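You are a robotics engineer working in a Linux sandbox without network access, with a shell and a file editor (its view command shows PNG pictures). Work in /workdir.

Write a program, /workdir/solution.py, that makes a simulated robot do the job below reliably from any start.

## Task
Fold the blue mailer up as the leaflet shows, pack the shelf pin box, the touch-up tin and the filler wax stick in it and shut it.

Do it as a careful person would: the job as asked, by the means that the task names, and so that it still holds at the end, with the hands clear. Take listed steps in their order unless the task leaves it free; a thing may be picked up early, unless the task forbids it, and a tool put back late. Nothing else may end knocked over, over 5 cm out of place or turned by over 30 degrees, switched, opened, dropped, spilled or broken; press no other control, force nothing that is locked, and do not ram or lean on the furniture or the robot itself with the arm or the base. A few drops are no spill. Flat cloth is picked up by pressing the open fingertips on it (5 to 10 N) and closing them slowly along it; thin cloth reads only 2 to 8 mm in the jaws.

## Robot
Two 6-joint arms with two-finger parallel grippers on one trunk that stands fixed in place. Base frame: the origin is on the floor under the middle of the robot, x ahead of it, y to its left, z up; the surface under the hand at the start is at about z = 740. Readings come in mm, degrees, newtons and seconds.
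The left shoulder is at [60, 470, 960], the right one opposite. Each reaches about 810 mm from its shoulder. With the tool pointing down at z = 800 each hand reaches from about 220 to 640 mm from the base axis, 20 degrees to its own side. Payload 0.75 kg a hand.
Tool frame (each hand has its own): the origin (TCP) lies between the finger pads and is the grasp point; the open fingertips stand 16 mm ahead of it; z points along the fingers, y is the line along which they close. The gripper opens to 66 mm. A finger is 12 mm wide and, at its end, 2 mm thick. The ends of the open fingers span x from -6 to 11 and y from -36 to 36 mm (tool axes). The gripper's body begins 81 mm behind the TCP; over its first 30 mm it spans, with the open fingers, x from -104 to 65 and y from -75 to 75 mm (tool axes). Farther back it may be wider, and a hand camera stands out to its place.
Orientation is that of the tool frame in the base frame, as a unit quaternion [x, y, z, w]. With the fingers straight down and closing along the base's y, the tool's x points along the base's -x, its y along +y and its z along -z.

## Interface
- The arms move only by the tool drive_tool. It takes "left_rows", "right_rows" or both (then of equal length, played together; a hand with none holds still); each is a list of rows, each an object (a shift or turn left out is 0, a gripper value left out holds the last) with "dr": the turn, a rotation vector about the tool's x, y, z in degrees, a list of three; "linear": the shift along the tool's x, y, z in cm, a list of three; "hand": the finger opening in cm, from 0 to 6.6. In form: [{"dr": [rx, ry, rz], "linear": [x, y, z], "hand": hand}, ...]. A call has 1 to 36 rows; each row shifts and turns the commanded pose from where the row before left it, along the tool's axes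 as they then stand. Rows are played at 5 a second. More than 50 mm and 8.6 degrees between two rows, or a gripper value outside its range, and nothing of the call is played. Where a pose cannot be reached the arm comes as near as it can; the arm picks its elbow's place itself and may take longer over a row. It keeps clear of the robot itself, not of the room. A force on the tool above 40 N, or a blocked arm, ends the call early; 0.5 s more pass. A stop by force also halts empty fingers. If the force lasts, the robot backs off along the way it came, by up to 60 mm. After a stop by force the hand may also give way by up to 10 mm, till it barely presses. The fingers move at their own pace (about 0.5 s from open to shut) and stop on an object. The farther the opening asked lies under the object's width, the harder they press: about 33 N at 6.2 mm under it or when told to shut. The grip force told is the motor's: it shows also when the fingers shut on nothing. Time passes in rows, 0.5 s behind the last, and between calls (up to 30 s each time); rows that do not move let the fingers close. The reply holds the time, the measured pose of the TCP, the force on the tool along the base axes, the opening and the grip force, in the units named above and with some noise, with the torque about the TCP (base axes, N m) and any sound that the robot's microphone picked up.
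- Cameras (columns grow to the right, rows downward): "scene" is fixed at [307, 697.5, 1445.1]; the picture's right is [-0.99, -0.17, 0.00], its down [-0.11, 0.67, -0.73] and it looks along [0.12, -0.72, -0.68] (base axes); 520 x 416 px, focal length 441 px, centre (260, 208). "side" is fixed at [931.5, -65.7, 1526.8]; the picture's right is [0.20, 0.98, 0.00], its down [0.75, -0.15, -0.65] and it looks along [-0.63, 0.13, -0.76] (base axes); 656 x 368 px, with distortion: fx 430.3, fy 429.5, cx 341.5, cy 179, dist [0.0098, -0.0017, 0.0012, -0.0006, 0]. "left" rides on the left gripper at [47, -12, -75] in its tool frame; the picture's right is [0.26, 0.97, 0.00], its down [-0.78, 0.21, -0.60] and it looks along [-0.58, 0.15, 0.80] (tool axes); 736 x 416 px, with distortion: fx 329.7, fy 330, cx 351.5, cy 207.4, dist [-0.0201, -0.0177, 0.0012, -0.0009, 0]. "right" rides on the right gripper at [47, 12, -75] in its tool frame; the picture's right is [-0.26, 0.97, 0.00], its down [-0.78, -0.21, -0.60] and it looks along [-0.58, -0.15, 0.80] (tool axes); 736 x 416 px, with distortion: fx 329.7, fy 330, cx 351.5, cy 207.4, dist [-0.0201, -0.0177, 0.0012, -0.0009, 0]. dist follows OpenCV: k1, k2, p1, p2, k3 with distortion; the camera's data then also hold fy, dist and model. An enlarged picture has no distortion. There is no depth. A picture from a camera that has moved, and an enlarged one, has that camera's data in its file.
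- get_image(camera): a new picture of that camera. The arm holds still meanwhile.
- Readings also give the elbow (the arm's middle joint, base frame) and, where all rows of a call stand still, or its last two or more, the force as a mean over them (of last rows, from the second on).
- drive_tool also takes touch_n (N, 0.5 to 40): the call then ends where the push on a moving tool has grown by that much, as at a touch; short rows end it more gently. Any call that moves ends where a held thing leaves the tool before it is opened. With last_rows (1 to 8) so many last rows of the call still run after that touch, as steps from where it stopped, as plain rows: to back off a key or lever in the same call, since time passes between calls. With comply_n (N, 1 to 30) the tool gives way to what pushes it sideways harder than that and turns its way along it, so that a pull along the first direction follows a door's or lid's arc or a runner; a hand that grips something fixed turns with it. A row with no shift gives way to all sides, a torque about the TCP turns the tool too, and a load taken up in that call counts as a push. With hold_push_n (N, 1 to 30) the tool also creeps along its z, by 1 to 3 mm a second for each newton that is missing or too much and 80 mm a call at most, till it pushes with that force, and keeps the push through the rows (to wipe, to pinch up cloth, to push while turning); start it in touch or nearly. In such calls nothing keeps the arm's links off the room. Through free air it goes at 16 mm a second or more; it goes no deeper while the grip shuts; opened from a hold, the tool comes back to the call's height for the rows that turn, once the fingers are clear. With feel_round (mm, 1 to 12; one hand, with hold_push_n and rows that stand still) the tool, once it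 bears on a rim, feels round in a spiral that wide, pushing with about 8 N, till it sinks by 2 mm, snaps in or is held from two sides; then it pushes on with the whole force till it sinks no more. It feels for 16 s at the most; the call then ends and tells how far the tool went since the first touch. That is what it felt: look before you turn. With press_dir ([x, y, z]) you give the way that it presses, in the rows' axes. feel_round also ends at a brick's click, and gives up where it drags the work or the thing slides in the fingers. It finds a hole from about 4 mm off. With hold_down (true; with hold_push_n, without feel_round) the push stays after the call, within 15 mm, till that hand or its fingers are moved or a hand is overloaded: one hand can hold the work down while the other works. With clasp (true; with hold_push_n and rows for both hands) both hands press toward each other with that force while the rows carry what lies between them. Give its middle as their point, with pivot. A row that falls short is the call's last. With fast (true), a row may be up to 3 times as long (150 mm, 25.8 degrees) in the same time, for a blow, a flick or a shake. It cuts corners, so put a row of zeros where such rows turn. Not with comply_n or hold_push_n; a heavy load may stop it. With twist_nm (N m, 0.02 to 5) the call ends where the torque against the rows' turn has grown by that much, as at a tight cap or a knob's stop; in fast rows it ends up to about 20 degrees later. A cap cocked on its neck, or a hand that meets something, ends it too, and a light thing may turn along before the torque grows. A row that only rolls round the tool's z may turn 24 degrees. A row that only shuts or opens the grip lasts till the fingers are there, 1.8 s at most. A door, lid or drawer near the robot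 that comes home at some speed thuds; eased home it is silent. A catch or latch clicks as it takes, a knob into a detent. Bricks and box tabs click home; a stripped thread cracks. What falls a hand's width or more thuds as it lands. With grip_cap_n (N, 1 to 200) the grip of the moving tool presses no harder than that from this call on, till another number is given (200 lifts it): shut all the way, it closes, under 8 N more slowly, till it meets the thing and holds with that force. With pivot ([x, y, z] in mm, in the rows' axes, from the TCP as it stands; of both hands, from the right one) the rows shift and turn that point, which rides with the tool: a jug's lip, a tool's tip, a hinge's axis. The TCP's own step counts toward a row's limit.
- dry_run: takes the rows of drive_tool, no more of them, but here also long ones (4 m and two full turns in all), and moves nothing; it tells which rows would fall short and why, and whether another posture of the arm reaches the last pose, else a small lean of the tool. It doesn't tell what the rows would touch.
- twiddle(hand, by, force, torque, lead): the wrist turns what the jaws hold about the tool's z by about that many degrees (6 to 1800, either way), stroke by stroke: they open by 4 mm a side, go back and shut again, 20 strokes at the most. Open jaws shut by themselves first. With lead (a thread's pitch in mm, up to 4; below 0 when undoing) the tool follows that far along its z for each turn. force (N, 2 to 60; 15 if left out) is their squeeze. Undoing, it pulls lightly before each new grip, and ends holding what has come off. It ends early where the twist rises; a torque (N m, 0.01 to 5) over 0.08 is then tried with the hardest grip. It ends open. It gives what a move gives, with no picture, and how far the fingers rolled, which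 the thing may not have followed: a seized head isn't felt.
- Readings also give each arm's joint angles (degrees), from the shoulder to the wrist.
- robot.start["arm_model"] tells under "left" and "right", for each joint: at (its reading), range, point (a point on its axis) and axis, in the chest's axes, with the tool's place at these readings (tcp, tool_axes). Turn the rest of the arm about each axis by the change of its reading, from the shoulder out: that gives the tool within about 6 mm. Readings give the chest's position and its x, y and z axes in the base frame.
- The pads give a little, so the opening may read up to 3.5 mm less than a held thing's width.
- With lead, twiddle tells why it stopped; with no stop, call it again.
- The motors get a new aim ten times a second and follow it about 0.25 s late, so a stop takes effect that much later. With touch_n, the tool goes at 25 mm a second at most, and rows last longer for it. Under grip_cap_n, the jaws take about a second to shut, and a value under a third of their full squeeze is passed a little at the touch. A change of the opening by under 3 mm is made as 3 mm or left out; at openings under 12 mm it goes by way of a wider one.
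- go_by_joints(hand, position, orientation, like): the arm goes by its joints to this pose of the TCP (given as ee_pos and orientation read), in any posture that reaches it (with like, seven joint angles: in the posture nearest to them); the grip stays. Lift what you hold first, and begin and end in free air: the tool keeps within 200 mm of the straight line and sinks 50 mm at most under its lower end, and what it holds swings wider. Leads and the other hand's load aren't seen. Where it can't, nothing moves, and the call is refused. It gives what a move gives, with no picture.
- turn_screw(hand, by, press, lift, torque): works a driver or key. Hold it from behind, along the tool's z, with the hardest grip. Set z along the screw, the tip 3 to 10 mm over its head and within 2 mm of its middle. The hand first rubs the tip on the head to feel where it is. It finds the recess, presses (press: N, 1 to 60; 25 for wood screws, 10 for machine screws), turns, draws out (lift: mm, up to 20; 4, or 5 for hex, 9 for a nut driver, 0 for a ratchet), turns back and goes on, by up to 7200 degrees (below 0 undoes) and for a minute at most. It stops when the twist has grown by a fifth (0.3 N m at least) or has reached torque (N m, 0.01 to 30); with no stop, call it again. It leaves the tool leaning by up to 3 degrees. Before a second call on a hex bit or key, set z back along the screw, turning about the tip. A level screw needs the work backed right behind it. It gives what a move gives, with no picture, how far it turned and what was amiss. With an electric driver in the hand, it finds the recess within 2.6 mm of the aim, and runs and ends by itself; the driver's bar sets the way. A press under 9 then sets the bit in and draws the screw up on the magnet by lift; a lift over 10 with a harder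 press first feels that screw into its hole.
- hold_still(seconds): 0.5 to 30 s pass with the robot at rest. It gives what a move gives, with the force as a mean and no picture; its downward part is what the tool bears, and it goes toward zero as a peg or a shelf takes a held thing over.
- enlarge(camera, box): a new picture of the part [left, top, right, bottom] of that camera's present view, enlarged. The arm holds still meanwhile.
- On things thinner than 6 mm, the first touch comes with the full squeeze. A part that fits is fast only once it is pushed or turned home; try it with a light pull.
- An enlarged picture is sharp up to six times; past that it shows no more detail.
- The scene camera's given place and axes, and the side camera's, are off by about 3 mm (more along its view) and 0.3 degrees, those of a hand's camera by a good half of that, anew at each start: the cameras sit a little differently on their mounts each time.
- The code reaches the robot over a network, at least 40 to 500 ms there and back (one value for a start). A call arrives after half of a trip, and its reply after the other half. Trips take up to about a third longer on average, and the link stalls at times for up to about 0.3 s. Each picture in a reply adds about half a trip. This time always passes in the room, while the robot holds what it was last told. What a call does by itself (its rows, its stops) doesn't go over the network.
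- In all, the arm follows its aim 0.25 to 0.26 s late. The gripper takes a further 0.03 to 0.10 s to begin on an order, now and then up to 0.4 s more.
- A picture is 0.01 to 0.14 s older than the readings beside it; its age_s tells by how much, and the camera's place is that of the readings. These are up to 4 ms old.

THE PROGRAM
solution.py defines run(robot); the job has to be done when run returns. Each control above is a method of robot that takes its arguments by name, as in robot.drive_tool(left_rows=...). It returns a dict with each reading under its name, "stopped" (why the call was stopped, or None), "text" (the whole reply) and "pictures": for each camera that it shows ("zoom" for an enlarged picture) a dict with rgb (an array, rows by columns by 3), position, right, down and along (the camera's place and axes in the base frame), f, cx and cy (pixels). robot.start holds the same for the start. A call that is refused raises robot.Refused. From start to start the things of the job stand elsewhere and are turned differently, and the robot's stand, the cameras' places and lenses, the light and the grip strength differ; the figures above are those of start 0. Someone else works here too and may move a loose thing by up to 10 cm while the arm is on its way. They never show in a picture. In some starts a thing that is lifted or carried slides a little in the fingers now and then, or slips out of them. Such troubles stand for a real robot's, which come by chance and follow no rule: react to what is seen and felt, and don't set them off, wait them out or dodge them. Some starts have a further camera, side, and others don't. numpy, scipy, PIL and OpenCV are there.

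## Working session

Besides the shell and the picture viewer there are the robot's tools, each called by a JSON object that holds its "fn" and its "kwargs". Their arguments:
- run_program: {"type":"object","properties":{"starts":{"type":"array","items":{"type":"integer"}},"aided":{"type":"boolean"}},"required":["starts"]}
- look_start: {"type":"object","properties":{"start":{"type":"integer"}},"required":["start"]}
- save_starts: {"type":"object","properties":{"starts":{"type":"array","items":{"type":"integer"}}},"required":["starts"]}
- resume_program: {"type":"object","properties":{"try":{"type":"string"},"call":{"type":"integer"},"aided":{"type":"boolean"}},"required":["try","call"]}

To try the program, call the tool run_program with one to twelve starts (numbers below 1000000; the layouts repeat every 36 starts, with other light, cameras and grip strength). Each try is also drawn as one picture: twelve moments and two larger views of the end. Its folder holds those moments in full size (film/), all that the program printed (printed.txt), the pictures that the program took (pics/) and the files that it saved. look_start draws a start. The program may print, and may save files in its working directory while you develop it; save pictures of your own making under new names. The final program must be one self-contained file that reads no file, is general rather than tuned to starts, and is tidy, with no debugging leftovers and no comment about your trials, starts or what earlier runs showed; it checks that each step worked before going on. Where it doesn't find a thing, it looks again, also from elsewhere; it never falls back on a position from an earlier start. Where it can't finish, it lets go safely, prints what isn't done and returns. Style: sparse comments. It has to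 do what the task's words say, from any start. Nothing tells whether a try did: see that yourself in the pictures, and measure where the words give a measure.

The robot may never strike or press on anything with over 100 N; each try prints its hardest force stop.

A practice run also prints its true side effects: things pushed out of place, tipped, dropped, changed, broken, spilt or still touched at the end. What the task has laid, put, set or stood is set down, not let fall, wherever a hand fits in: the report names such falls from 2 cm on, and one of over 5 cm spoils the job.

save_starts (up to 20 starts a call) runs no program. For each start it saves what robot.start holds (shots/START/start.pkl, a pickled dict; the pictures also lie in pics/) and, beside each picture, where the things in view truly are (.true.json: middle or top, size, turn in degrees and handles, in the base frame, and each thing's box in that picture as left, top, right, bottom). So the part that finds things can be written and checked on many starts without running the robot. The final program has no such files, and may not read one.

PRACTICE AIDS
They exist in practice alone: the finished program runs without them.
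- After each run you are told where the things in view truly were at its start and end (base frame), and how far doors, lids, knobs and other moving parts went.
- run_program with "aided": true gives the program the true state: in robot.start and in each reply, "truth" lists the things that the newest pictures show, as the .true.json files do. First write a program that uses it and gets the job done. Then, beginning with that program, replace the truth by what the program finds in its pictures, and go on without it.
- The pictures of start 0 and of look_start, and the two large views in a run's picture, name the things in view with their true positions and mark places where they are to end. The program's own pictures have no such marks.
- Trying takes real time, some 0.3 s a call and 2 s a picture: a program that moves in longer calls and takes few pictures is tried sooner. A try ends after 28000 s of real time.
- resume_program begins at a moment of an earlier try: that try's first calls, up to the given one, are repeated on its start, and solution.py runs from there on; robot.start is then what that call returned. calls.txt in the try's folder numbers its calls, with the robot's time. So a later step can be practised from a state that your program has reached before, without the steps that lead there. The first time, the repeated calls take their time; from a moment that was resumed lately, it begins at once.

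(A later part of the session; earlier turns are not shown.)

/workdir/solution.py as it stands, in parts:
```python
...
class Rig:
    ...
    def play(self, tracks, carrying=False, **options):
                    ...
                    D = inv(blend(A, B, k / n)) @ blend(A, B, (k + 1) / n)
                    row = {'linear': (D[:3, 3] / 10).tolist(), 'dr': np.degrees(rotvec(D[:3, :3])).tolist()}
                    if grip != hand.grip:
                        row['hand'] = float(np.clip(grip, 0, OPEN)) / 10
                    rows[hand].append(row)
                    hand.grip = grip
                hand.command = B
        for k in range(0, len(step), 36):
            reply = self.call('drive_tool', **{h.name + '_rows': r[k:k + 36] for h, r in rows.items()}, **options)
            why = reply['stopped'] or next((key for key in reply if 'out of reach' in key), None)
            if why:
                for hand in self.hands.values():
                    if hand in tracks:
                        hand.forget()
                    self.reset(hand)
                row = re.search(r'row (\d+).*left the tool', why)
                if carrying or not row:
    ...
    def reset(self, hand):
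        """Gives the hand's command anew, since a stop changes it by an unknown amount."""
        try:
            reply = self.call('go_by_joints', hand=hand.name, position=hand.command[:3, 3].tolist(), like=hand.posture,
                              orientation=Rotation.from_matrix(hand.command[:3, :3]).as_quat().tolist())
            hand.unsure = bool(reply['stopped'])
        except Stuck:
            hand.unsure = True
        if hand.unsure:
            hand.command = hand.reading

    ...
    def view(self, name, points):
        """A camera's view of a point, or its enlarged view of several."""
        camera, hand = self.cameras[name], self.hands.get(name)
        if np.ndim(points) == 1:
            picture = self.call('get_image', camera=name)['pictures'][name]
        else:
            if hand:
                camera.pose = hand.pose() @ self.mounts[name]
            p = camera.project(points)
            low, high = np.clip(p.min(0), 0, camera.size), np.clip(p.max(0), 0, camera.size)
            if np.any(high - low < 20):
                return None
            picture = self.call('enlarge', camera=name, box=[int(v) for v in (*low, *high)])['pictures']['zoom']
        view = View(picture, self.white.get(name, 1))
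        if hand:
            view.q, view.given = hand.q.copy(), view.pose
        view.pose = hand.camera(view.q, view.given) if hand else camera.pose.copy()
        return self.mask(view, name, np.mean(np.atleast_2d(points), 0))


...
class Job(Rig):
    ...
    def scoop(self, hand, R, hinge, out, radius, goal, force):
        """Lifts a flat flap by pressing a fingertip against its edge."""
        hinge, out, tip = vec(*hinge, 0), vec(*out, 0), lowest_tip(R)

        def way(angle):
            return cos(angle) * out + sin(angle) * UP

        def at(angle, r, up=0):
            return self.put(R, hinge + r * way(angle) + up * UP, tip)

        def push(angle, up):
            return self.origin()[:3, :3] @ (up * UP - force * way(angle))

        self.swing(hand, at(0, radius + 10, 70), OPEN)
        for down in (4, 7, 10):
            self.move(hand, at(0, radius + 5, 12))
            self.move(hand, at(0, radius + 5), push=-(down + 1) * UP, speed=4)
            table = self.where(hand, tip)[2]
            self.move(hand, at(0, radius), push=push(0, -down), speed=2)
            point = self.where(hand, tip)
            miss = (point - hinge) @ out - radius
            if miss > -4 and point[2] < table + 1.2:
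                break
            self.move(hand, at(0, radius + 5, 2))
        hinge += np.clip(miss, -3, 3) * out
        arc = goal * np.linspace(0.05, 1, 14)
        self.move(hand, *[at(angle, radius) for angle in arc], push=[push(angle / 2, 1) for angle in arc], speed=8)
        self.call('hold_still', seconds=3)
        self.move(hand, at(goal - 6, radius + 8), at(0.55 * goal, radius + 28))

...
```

{"fn": "run_program", "kwargs": {"starts": [72,73,75,104,99,110]}}

```text
start 72: the program ran to its end; ended at 1503 s after 545 calls; force stops 0; side effects: none; picture: runs/087_start72/film.png
truly, at the start (base frame, mm): blue mailer middle [366.0, 38.0, 741.0], turned -100.0 degrees; shelf pin box middle [477.0, 264.0, 749.0], turned -55.0 degrees; blue mailer inside top [370.0, 38.0, 743.0], turned -100.0 degrees; touch-up tin middle [483.0, 355.0, 749.0], turned -128.0 degrees; filler wax stick middle [510.0, -233.0, 748.0], turned 2.0 degrees; blue mailer right front ear middle [264.0, -59.0, 741.0], turned to -0.0 degrees (shut 90.0, open 0.0); blue mailer right outer wall middle [344.0, -84.0, 741.0], turned to -0.0 degrees (shut 90.0, open 0.0); blue mailer left inner wall middle [400.0, 226.0, 741.0], turned to 0.0 degrees (shut 90.0, open 0.0); blue mailer right wall top middle [338.0, -117.0, 741.0], turned to 0.0 degrees (shut 90.0, open 0.0); blue mailer right inner wall middle [332.0, -150.0, 741.0], turned to 0.0 degrees (shut 90.0, open 0.0); blue mailer front wall middle [283.0, 53.0, 741.0], turned to 0.0 degrees (shut 90.0, open 0.0); blue mailer left wall top middle [394.0, 194.0, 741.0], turned to 0.0 degrees (shut 90.0, open 0.0); blue mailer right back ear middle [427.0, -88.0, 741.0], turned to 0.0 degrees (shut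 90.0, open 0.0); blue mailer left outer wall middle [388.0, 160.0, 741.0], turned to -0.0 degrees (shut 90.0, open 0.0); blue mailer left front ear middle [304.0, 165.0, 741.0], turned to -0.0 degrees (shut 90.0, open 0.0); blue mailer back wall middle [449.0, 23.0, 741.0], turned to -0.0 degrees (shut 90.0, open 0.0)
truly, at the end (base frame, mm): blue mailer middle [357.0, 3.0, 741.0], turned -88.0 degrees; shelf pin box middle [361.0, 39.0, 752.0], turned -177.0 degrees; blue mailer inside top [361.0, 3.0, 743.0], turned -88.0 degrees; touch-up tin middle [361.0, -46.0, 752.0], turned 161.0 degrees; filler wax stick middle [359.0, -3.0, 751.0], turned -178.0 degrees; blue mailer left wall top middle [354.0, 93.0, 802.0], turned to 91.5 degrees (shut 90.0, open 0.0); blue mailer right wall top middle [360.0, -87.0, 802.0], turned to 93.2 degrees (shut 90.0, open 0.0); blue mailer right front ear middle [329.0, -88.0, 771.0], turned to 89.5 degrees (shut 90.0, open 0.0); blue mailer left front ear middle [323.0, 92.0, 771.0], turned to 89.5 degrees (shut 90.0, open 0.0); blue mailer left outer wall middle [354.0, 96.0, 772.0], turned to 89.6 degrees (shut 90.0, open 0.0); blue mailer right outer wall middle [360.0, -91.0, 772.0], turned to 89.6 degrees (shut 90.0, open 0.0); blue mailer left lid wing middle [355.0, 83.0, 778.0], turned to 94.5 degrees (shut 90.0, open 0.0); blue mailer right lid wing middle [360.0, -78.0, 778.0], turned to 93.2 degrees (shut 90.0, open 0.0); blue mailer left inner wall middle [354.0, 89.0, 772.0], turned to 87.8 degrees (shut 90.0, open 0.0); blue mailer right inner wall middle [360.0, -83.0, 772.0], turned to 86.1 degrees (shut 90.0, open 0.0); blue mailer left back ear middle [383.0, 94.0, 770.0], turned to 89.5 degrees (shut 90.0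, open 0.0)
truly, parts that move: blue mailer right front ear turns from 90 (shut) to 0 (open) degrees: -0 at the start, -57.3 to 158.1 on the way, 89.5 at the end; blue mailer right outer wall turns from 90 (shut) to 0 (open) degrees: -0 at the start, -0 to 90.4 on the way, 89.6 at the end; blue mailer left inner wall turns from 90 (shut) to 0 (open) degrees: 0 at the start, 0 to 110.8 on the way, 87.8 at the end; blue mailer right wall top turns from 90 (shut) to 0 (open) degrees: 0 at the start, 0 to 98.4 on the way, 93.2 at the end; blue mailer right inner wall turns from 90 (shut) to 0 (open) degrees: 0 at the start, -0.1 to 109 on the way, 86.1 at the end; blue mailer front wall turns from 90 (shut) to 0 (open) degrees: 0 at the start, 0 to 154.5 on the way, 89.2 at the end; blue mailer left wall top turns from 90 (shut) to 0 (open) degrees: 0 at the start, 0 to 99.3 on the way, 91.5 at the end; blue mailer right back ear turns from 90 (shut) to 0 (open) degrees: 0 at the start, -39.1 to 143 on the way, 89.5 at the end

start 73: the program ran to its end; ended at 1345 s after 534 calls; force stops 0; side effects: none; picture: runs/087_start73/film.png
truly, at the start (base frame, mm): blue mailer middle [345.0, 48.0, 741.0], turned -82.0 degrees; shelf pin box middle [429.0, 425.0, 749.0], turned -76.0 degrees; blue mailer inside top [349.0, 49.0, 743.0], turned -82.0 degrees; touch-up tin middle [575.0, 373.0, 749.0], turned -102.0 degrees; filler wax stick middle [576.0, -94.0, 748.0], turned 9.0 degrees; blue mailer right outer wall middle [363.0, -75.0, 741.0], turned to -0.0 degrees (shut 90.0, open 0.0); blue mailer right wall top middle [368.0, -108.0, 741.0], turned to 0.0 degrees (shut 90.0, open 0.0); blue mailer right back ear middle [444.0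, -52.0, 741.0], turned to 0.0 degrees (shut 90.0, open 0.0); blue mailer right front ear middle [280.0, -77.0, 741.0], turned to -0.0 degrees (shut 90.0, open 0.0); blue mailer back wall middle [429.0, 60.0, 741.0], turned to -0.0 degrees (shut 90.0, open 0.0); blue mailer front wall middle [262.0, 36.0, 741.0], turned to 0.0 degrees (shut 90.0, open 0.0); blue mailer right inner wall middle [373.0, -141.0, 741.0], turned to 0.0 degrees (shut 90.0, open 0.0); blue mailer right lid wing middle [527.0, -31.0, 741.0], turned to 0.0 degrees (shut 90.0, open 0.0); blue mailer lid middle [511.0, 73.0, 741.0], turned to -0.0 degrees (shut 90.0, open 0.0); blue mailer left outer wall middle [327.0, 171.0, 741.0], turned to -0.0 degrees (shut 90.0, open 0.0); blue mailer left back ear middle [411.0, 173.0, 741.0], turned to 0.0 degrees (shut 90.0, open 0.0)
truly, at the end (base frame, mm): blue mailer middle [357.0, 4.0, 741.0], turned -90.0 degrees; shelf pin box middle [360.0, 42.0, 752.0], turned 179.0 degrees; blue mailer inside top [361.0, 4.0, 743.0], turned -90.0 degrees; touch-up tin middle [357.0, -42.0, 752.0], turned 178.0 degrees; filler wax stick middle [359.0, 0.0, 751.0], turned -180.0 degrees; blue mailer right wall top middle [357.0, -86.0, 802.0], turned to 93.0 degrees (shut 90.0, open 0.0); blue mailer left wall top middle [358.0, 94.0, 803.0], turned to 89.0 degrees (shut 90.0, open 0.0); blue mailer right front ear middle [327.0, -86.0, 771.0], turned to 89.8 degrees (shut 90.0, open 0.0); blue mailer right outer wall middle [357.0, -89.0, 772.0], turned to 89.6 degrees (shut 90.0, open 0.0); blue mailer right lid wing middle [358.0, -78.0, 778.0], turned to 89.0 degrees (shut 90.0, open 0.0); blue mailer left front ear middle [327.0, 94.0, 771.0], turned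 to 89.5 degrees (shut 90.0, open 0.0); blue mailer left outer wall middle [358.0, 98.0, 772.0], turned to 89.5 degrees (shut 90.0, open 0.0); blue mailer right inner wall middle [357.0, -82.0, 772.0], turned to 86.3 degrees (shut 90.0, open 0.0); blue mailer left lid wing middle [359.0, 85.0, 778.0], turned to 93.5 degrees (shut 90.0, open 0.0); blue mailer left inner wall middle [358.0, 91.0, 773.0], turned to 90.4 degrees (shut 90.0, open 0.0); blue mailer right back ear middle [387.0, -86.0, 770.0], turned to 89.5 degrees (shut 90.0, open 0.0)
truly, parts that move: blue mailer right outer wall turns from 90 (shut) to 0 (open) degrees: -0 at the start, -0 to 90.4 on the way, 89.6 at the end; blue mailer right wall top turns from 90 (shut) to 0 (open) degrees: 0 at the start, -1.5 to 99 on the way, 93 at the end; blue mailer right back ear turns from 90 (shut) to 0 (open) degrees: 0 at the start, -47.4 to 137.9 on the way, 89.5 at the end; blue mailer right front ear turns from 90 (shut) to 0 (open) degrees: -0 at the start, -60.2 to 169 on the way, 89.8 at the end; blue mailer back wall turns from 90 (shut) to 0 (open) degrees: -0 at the start, -0 to 159.7 on the way, 91.2 at the end; blue mailer front wall turns from 90 (shut) to 0 (open) degrees: 0 at the start, 0 to 155.4 on the way, 89.2 at the end; blue mailer right inner wall turns from 90 (shut) to 0 (open) degrees: 0 at the start, 0 to 109.5 on the way, 86.3 at the end; blue mailer right lid wing turns from 90 (shut) to 0 (open) degrees: 0 at the start, 0 to 156.7 on the way, 89 at the end

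start 75: the program ran to its end; ended at 1750 s after 700 calls; force stops 0; side effects: none; picture: runs/087_start75/film.png
truly, at the start (base frame, mm): blue mailer middle [313.0, 129.0, 741.0], turned -62.0 degrees; shelf pin box middle [443.0, 393.0, 749.0], turned -85.0 degrees; blue mailer inside top [316.0, 131.0, 743.0], turned -62.0 degrees; touch-up tin middle [558.0, 373.0, 749.0], turned -108.0 degrees; filler wax stick middle [645.0, -193.0, 748.0], turned -29.0 degrees; blue mailer left lid wing middle [413.0, 299.0, 741.0], turned to 0.0 degrees (shut 90.0, open 0.0); blue mailer left back ear middle [334.0, 269.0, 741.0], turned to 0.0 degrees (shut 90.0, open 0.0); blue mailer right front ear middle [292.0, -10.0, 741.0], turned to -0.0 degrees (shut 90.0, open 0.0); blue mailer tuck flap middle [531.0, 243.0, 741.0], turned to -0.0 degrees (shut 90.0, open 0.0); blue mailer lid middle [461.0, 207.0, 741.0], turned to -0.0 degrees (shut 90.0, open 0.0); blue mailer right outer wall middle [370.0, 19.0, 741.0], turned to -0.0 degrees (shut 90.0, open 0.0); blue mailer right wall top middle [386.0, -11.0, 741.0], turned to 0.0 degrees (shut 90.0, open 0.0); blue mailer front wall middle [238.0, 90.0, 741.0], turned to 0.0 degrees (shut 90.0, open 0.0); blue mailer right inner wall middle [401.0, -40.0, 741.0], turned to 0.0 degrees (shut 90.0, open 0.0); blue mailer back wall middle [388.0, 168.0, 741.0], turned to -0.0 degrees (shut 90.0, open 0.0); blue mailer left wall top middle [240.0, 269.0, 741.0], turned to 0.0 degrees (shut 90.0, open 0.0)
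truly, at the end (base frame, mm): blue mailer middle [374.0, 5.0, 741.0], turned -96.0 degrees; shelf pin box middle [377.0, 40.0, 752.0], turned 174.0 degrees; blue mailer inside top [378.0, 4.0, 743.0], turned -96.0 degrees; touch-up tin middle [366.0, -45.0, 752.0], turned 166.0 degrees; filler wax stick middle [370.0, -1.0, 751.0], turned -6.0 degrees; blue mailer right lid wing middle [450.0, -85.0, 851.0], turned to 92.4 degrees (shut 90.0, open 0.0); blue mailer right wall top middle [364.0, -85.0, 802.0], turned to 91.5 degrees (shut 90.0, open 0.0); blue mailer left wall top middle [383.0, 94.0, 803.0], turned to 90.1 degrees (shut 90.0, open 0.0); blue mailer left lid wing middle [466.0, 76.0, 851.0], turned to 93.9 degrees (shut 90.0, open 0.0); blue mailer left front ear middle [353.0, 97.0, 770.0], turned to 89.5 degrees (shut 90.0, open 0.0); blue mailer right outer wall middle [364.0, -88.0, 772.0], turned to 89.6 degrees (shut 90.0, open 0.0); blue mailer right front ear middle [334.0, -82.0, 770.0], turned to 89.5 degrees (shut 90.0, open 0.0); blue mailer left outer wall middle [383.0, 98.0, 772.0], turned to 89.5 degrees (shut 90.0, open 0.0); blue mailer right inner wall middle [365.0, -81.0, 772.0], turned to 87.8 degrees (shut 90.0, open 0.0); blue mailer left inner wall middle [382.0, 91.0, 773.0], turned to 89.2 degrees (shut 90.0, open 0.0); blue mailer right back ear middle [394.0, -88.0, 771.0], turned to 89.5 degrees (shut 90.0, open 0.0)
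truly, parts that move: blue mailer left lid wing turns from 90 (shut) to 0 (open) degrees: 0 at the start, 0 to 157.3 on the way, 93.9 at the end; blue mailer left back ear turns from 90 (shut) to 0 (open) degrees: 0 at the start, -70.9 to 161.1 on the way, 89.5 at the end; blue mailer right front ear turns from 90 (shut) to 0 (open) degrees: -0 at the start, -57.4 to 160.1 on the way, 89.5 at the end; blue mailer tuck flap turns from 90 (shut) to 0 (open) degrees: -0 at the start, -0 to 105.5 on the way, 58.7 at the end; blue mailer lid turns from 90 (shut) to 0 (open) degrees: -0 at the start, -95.9 to 7.8 on the way, -55.8 at the end; blue mailer right outer wall turns from 90 (shut) to 0 (open) degrees: -0 at the start, -0 to 90.4 on the way, 89.6 at the end; blue mailer right wall top turns from 90 (shut) to 0 (open) degrees: 0 at the start, 0 to 98.1 on the way, 91.5 at the end; blue mailer front wall turns from 90 (shut) to 0 (open) degrees: 0 at the start, 0 to 154.5 on the way, 90.3 at the end
Not done: checking that the things lie clear of the flaps, shutting the lid

start 104: the program ran to its end; ended at 1390 s after 541 calls; force stops 0; side effects: none; picture: runs/087_start104/film.png
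truly, at the start (base frame, mm): blue mailer middle [347.0, 152.0, 741.0], turned -106.0 degrees; shelf pin box middle [299.0, 376.0, 749.0], turned -74.0 degrees; blue mailer inside top [350.0, 151.0, 743.0], turned -106.0 degrees; touch-up tin middle [546.0, 398.0, 749.0], turned -134.0 degrees; filler wax stick middle [533.0, -116.0, 748.0], turned -26.0 degrees; blue mailer right wall top middle [302.0, 0.0, 741.0], turned to 0.0 degrees (shut 90.0, open 0.0); blue mailer right outer wall middle [312.0, 33.0, 741.0], turned to -0.0 degrees (shut 90.0, open 0.0); blue mailer right inner wall middle [293.0, -32.0, 741.0], turned to 0.0 degrees (shut 90.0, open 0.0); blue mailer right front ear middle [235.0, 66.0, 741.0], turned to -0.0 degrees (shut 90.0, open 0.0); blue mailer right back ear middle [395.0, 20.0, 741.0], turned to 0.0 degrees (shut 90.0, open 0.0); blue mailer front wall middle [266.0, 176.0, 741.0], turned to 0.0 degrees (shut 90.0, open 0.0); blue mailer back wall middle [428.0, 128.0, 741.0], turned to -0.0 degrees (shut 90.0, open 0.0); blue mailer right lid wing middle [479.0, 5.0, 741.0], turned to 0.0 degrees (shut 90.0, open 0.0); blue mailer lid middle [507.0, 105.0, 741.0], turned to -0.0 degrees (shut 90.0, open 0.0); blue mailer left inner wall middle [400.0, 336.0, 741.0], turned to 0.0 degrees (shut 90.0, open 0.0); blue mailer left wall top middle [391.0, 304.0, 741.0], turned to 0.0 degrees (shut 90.0, open 0.0)
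truly, at the end (base frame, mm): blue mailer middle [354.0, 2.0, 741.0], turned -92.0 degrees; shelf pin box middle [356.0, 39.0, 752.0], turned 178.0 degrees; blue mailer inside top [358.0, 2.0, 743.0], turned -92.0 degrees; touch-up tin middle [353.0, -46.0, 752.0], turned 144.0 degrees; filler wax stick middle [356.0, -1.0, 751.0], turned -2.0 degrees; blue mailer left wall top middle [357.0, 92.0, 803.0], turned to 89.4 degrees (shut 90.0, open 0.0); blue mailer right wall top middle [351.0, -88.0, 802.0], turned to 91.8 degrees (shut 90.0, open 0.0); blue mailer left front ear middle [327.0, 93.0, 771.0], turned to 89.5 degrees (shut 90.0, open 0.0); blue mailer left outer wall middle [358.0, 95.0, 772.0], turned to 89.5 degrees (shut 90.0, open 0.0); blue mailer left lid wing middle [358.0, 83.0, 778.0], turned to 92.3 degrees (shut 90.0, open 0.0); blue mailer right front ear middle [320.0, -87.0, 771.0], turned to 89.6 degrees (shut 90.0, open 0.0); blue mailer right outer wall middle [351.0, -92.0, 772.0], turned to 89.6 degrees (shut 90.0, open 0.0); blue mailer left inner wall middle [357.0, 88.0, 773.0], turned to 89.9 degrees (shut 90.0, open 0.0); blue mailer right lid wing middle [352.0, -79.0, 778.0], turned to 92.7 degrees (shut 90.0, open 0.0); blue mailer right inner wall middle [351.0, -84.0, 772.0], turned to 87.5 degrees (shut 90.0, open 0.0); blue mailer left back ear middle [387.0, 91.0, 770.0], turned to 89.5 degrees (shut 90.0, open 0.0)
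truly, parts that move: blue mailer right wall top turns from 90 (shut) to 0 (open) degrees: 0 at the start, -1.4 to 98.4 on the way, 91.8 at the end; blue mailer right outer wall turns from 90 (shut) to 0 (open) degrees: -0 at the start, -0 to 90.4 on the way, 89.6 at the end; blue mailer right inner wall turns from 90 (shut) to 0 (open) degrees: 0 at the start, 0 to 107.7 on the way, 87.5 at the end; blue mailer right front ear turns from 90 (shut) to 0 (open) degrees: -0 at the start, -59.1 to 159.5 on the way, 89.6 at the end; blue mailer right back ear turns from 90 (shut) to 0 (open) degrees: 0 at the start, -31.9 to 145 on the way, 89.5 at the end; blue mailer front wall turns from 90 (shut) to 0 (open) degrees: 0 at the start, 0 to 155.1 on the way, 89.3 at the end; blue mailer back wall turns from 90 (shut) to 0 (open) degrees: -0 at the start, -0 to 157.1 on the way, 91 at the end; blue mailer right lid wing turns from 90 (shut) to 0 (open) degrees: 0 at the start, 0 to 155.3 on the way, 92.7 at the end

start 99: the program ran to its end; ended at 1642 s after 631 calls; force stops 1, the hardest at 40 N; side effects: none; picture: runs/087_start99/film.png
truly, at the start (base frame, mm): blue mailer middle [349.0, 5.0, 741.0], turned -118.0 degrees; shelf pin box middle [424.0, 415.0, 749.0], turned -81.0 degrees; blue mailer inside top [352.0, 3.0, 743.0], turned -118.0 degrees; touch-up tin middle [512.0, 282.0, 749.0], turned -80.0 degrees; filler wax stick middle [486.0, -232.0, 748.0], turned -9.0 degrees; blue mailer back wall middle [423.0, -35.0, 741.0], turned to -0.0 degrees (shut 90.0, open 0.0); blue mailer right outer wall middle [290.0, -104.0, 741.0], turned to -0.0 degrees (shut 90.0, open 0.0); blue mailer right back ear middle [368.0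, -134.0, 741.0], turned to 0.0 degrees (shut 90.0, open 0.0); blue mailer right wall top middle [274.0, -134.0, 741.0], turned to 0.0 degrees (shut 90.0, open 0.0); blue mailer front wall middle [274.0, 45.0, 741.0], turned to 0.0 degrees (shut 90.0, open 0.0); blue mailer right front ear middle [222.0, -56.0, 741.0], turned to -0.0 degrees (shut 90.0, open 0.0); blue mailer right inner wall middle [258.0, -163.0, 741.0], turned to 0.0 degrees (shut 90.0, open 0.0); blue mailer lid middle [496.0, -74.0, 741.0], turned to -0.0 degrees (shut 90.0, open 0.0); blue mailer right lid wing middle [447.0, -166.0, 741.0], turned to 0.0 degrees (shut 90.0, open 0.0); blue mailer left back ear middle [476.0, 66.0, 741.0], turned to 0.0 degrees (shut 90.0, open 0.0); blue mailer left outer wall middle [407.0, 114.0, 741.0], turned to -0.0 degrees (shut 90.0, open 0.0)
truly, at the end (base frame, mm): blue mailer middle [364.0, 7.0, 741.0], turned -90.0 degrees; shelf pin box middle [367.0, 45.0, 752.0], turned 180.0 degrees; blue mailer inside top [368.0, 7.0, 743.0], turned -90.0 degrees; touch-up tin middle [364.0, -39.0, 752.0], turned -154.0 degrees; filler wax stick middle [367.0, 5.0, 751.0], turned 0.0 degrees; blue mailer left wall top middle [364.0, 97.0, 802.0], turned to 91.9 degrees (shut 90.0, open 0.0); blue mailer right wall top middle [364.0, -83.0, 802.0], turned to 93.8 degrees (shut 90.0, open 0.0); blue mailer left front ear middle [333.0, 97.0, 771.0], turned to 89.5 degrees (shut 90.0, open 0.0); blue mailer left outer wall middle [364.0, 101.0, 772.0], turned to 89.6 degrees (shut 90.0, open 0.0); blue mailer left lid wing middle [364.0, 88.0, 778.0], turned to 92.7 degrees (shut 90.0, open 0.0); blue mailer right front ear middle [333.0, -83.0, 771.0], turned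 to 89.5 degrees (shut 90.0, open 0.0); blue mailer right outer wall middle [364.0, -86.0, 772.0], turned to 89.6 degrees (shut 90.0, open 0.0); blue mailer left inner wall middle [364.0, 94.0, 772.0], turned to 87.4 degrees (shut 90.0, open 0.0); blue mailer right lid wing middle [364.0, -73.0, 778.0], turned to 94.3 degrees (shut 90.0, open 0.0); blue mailer right inner wall middle [364.0, -79.0, 772.0], turned to 85.5 degrees (shut 90.0, open 0.0); blue mailer left back ear middle [393.0, 97.0, 770.0], turned to 89.5 degrees (shut 90.0, open 0.0)
truly, parts that move: blue mailer back wall turns from 90 (shut) to 0 (open) degrees: -0 at the start, -0.3 to 158.8 on the way, 91.2 at the end; blue mailer right outer wall turns from 90 (shut) to 0 (open) degrees: -0 at the start, -0 to 90.5 on the way, 89.6 at the end; blue mailer right back ear turns from 90 (shut) to 0 (open) degrees: 0 at the start, -38.8 to 142 on the way, 89.5 at the end; blue mailer right wall top turns from 90 (shut) to 0 (open) degrees: 0 at the start, 0 to 98.9 on the way, 93.8 at the end; blue mailer front wall turns from 90 (shut) to 0 (open) degrees: 0 at the start, 0 to 155.6 on the way, 89.2 at the end; blue mailer right front ear turns from 90 (shut) to 0 (open) degrees: -0 at the start, -60.8 to 169.7 on the way, 89.5 at the end; blue mailer right inner wall turns from 90 (shut) to 0 (open) degrees: 0 at the start, 0 to 107.9 on the way, 85.5 at the end; blue mailer lid turns from 90 (shut) to 0 (open) degrees: -0 at the start, -97.4 to 91.3 on the way, 91.3 at the end

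start 110: the program ran to its end; ended at 1435 s after 606 calls; force stops 0; side effects: none; picture: runs/087_start110/film.png
truly, at the start (base frame, mm): blue mailer middle [355.0, 51.0, 741.0], turned -98.0 degrees; shelf pin box middle [428.0, 408.0, 749.0], turned -58.0 degrees; blue mailer inside top [359.0, 51.0, 743.0], turned -98.0 degrees; touch-up tin middle [602.0, 251.0, 749.0], turned -122.0 degrees; filler wax stick middle [445.0, -258.0, 748.0], turned -22.0 degrees; blue mailer left inner wall middle [381.0, 241.0, 741.0], turned to 0.0 degrees (shut 90.0, open 0.0); blue mailer right wall top middle [333.0, -105.0, 741.0], turned to 0.0 degrees (shut 90.0, open 0.0); blue mailer right outer wall middle [338.0, -71.0, 741.0], turned to -0.0 degrees (shut 90.0, open 0.0); blue mailer left wall top middle [376.0, 208.0, 741.0], turned to 0.0 degrees (shut 90.0, open 0.0); blue mailer right inner wall middle [328.0, -138.0, 741.0], turned to 0.0 degrees (shut 90.0, open 0.0); blue mailer right back ear middle [421.0, -73.0, 741.0], turned to 0.0 degrees (shut 90.0, open 0.0); blue mailer right front ear middle [257.0, -50.0, 741.0], turned to -0.0 degrees (shut 90.0, open 0.0); blue mailer left outer wall middle [372.0, 174.0, 741.0], turned to -0.0 degrees (shut 90.0, open 0.0); blue mailer left back ear middle [453.0, 153.0, 741.0], turned to 0.0 degrees (shut 90.0, open 0.0); blue mailer left front ear middle [288.0, 176.0, 741.0], turned to -0.0 degrees (shut 90.0, open 0.0); blue mailer right lid wing middle [506.0, -75.0, 741.0], turned to 0.0 degrees (shut 90.0, open 0.0)
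truly, at the end (base frame, mm): blue mailer middle [358.0, 7.0, 741.0], turned -90.0 degrees; shelf pin box middle [362.0, 43.0, 752.0], turned 179.0 degrees; blue mailer inside top [362.0, 7.0, 743.0], turned -90.0 degrees; touch-up tin middle [360.0, -40.0, 752.0], turned 158.0 degrees; filler wax stick middle [361.0, 3.0, 751.0], turned 0.0 degrees; blue mailer left wall top middle [358.0, 97.0, 802.0], turned to 93.6 degrees (shut 90.0, open 0.0); blue mailer right wall top middle [358.0, -84.0, 802.0], turned to 92.5 degrees (shut 90.0, open 0.0); blue mailer left front ear middle [328.0, 97.0, 771.0], turned to 89.5 degrees (shut 90.0, open 0.0); blue mailer left outer wall middle [358.0, 100.0, 772.0], turned to 89.6 degrees (shut 90.0, open 0.0); blue mailer left lid wing middle [359.0, 87.0, 778.0], turned to 94.3 degrees (shut 90.0, open 0.0); blue mailer right front ear middle [327.0, -83.0, 771.0], turned to 89.7 degrees (shut 90.0, open 0.0); blue mailer right outer wall middle [358.0, -87.0, 772.0], turned to 89.6 degrees (shut 90.0, open 0.0); blue mailer left inner wall middle [358.0, 93.0, 772.0], turned to 85.7 degrees (shut 90.0, open 0.0); blue mailer right lid wing middle [359.0, -74.0, 778.0], turned to 93.9 degrees (shut 90.0, open 0.0); blue mailer right inner wall middle [358.0, -80.0, 772.0], turned to 86.9 degrees (shut 90.0, open 0.0); blue mailer left back ear middle [388.0, 97.0, 770.0], turned to 89.5 degrees (shut 90.0, open 0.0)
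truly, parts that move: blue mailer left inner wall turns from 90 (shut) to 0 (open) degrees: 0 at the start, -0.1 to 107.3 on the way, 85.7 at the end; blue mailer right wall top turns from 90 (shut) to 0 (open) degrees: 0 at the start, 0 to 99 on the way, 92.5 at the end; blue mailer right outer wall turns from 90 (shut) to 0 (open) degrees: -0 at the start, -0 to 90.5 on the way, 89.6 at the end; blue mailer left wall top turns from 90 (shut) to 0 (open) degrees: 0 at the start, 0 to 99.4 on the way, 93.6 at the end; blue mailer right inner wall turns from 90 (shut) to 0 (open) degrees: 0 at the start, 0 to 107.6 on the way, 86.9 at the end; blue mailer right back ear turns from 90 (shut) to 0 (open) degrees: 0 at the start, -55 to 141.7 on the way, 89.5 at the end; blue mailer right front ear turns from 90 (shut) to 0 (open) degrees: -0 at the start, -57.7 to 166.9 on the way, 89.7 at the end; blue mailer left outer wall turns from 90 (shut) to 0 (open) degrees: -0 at the start, -0 to 90.4 on the way, 89.6 at the end
```

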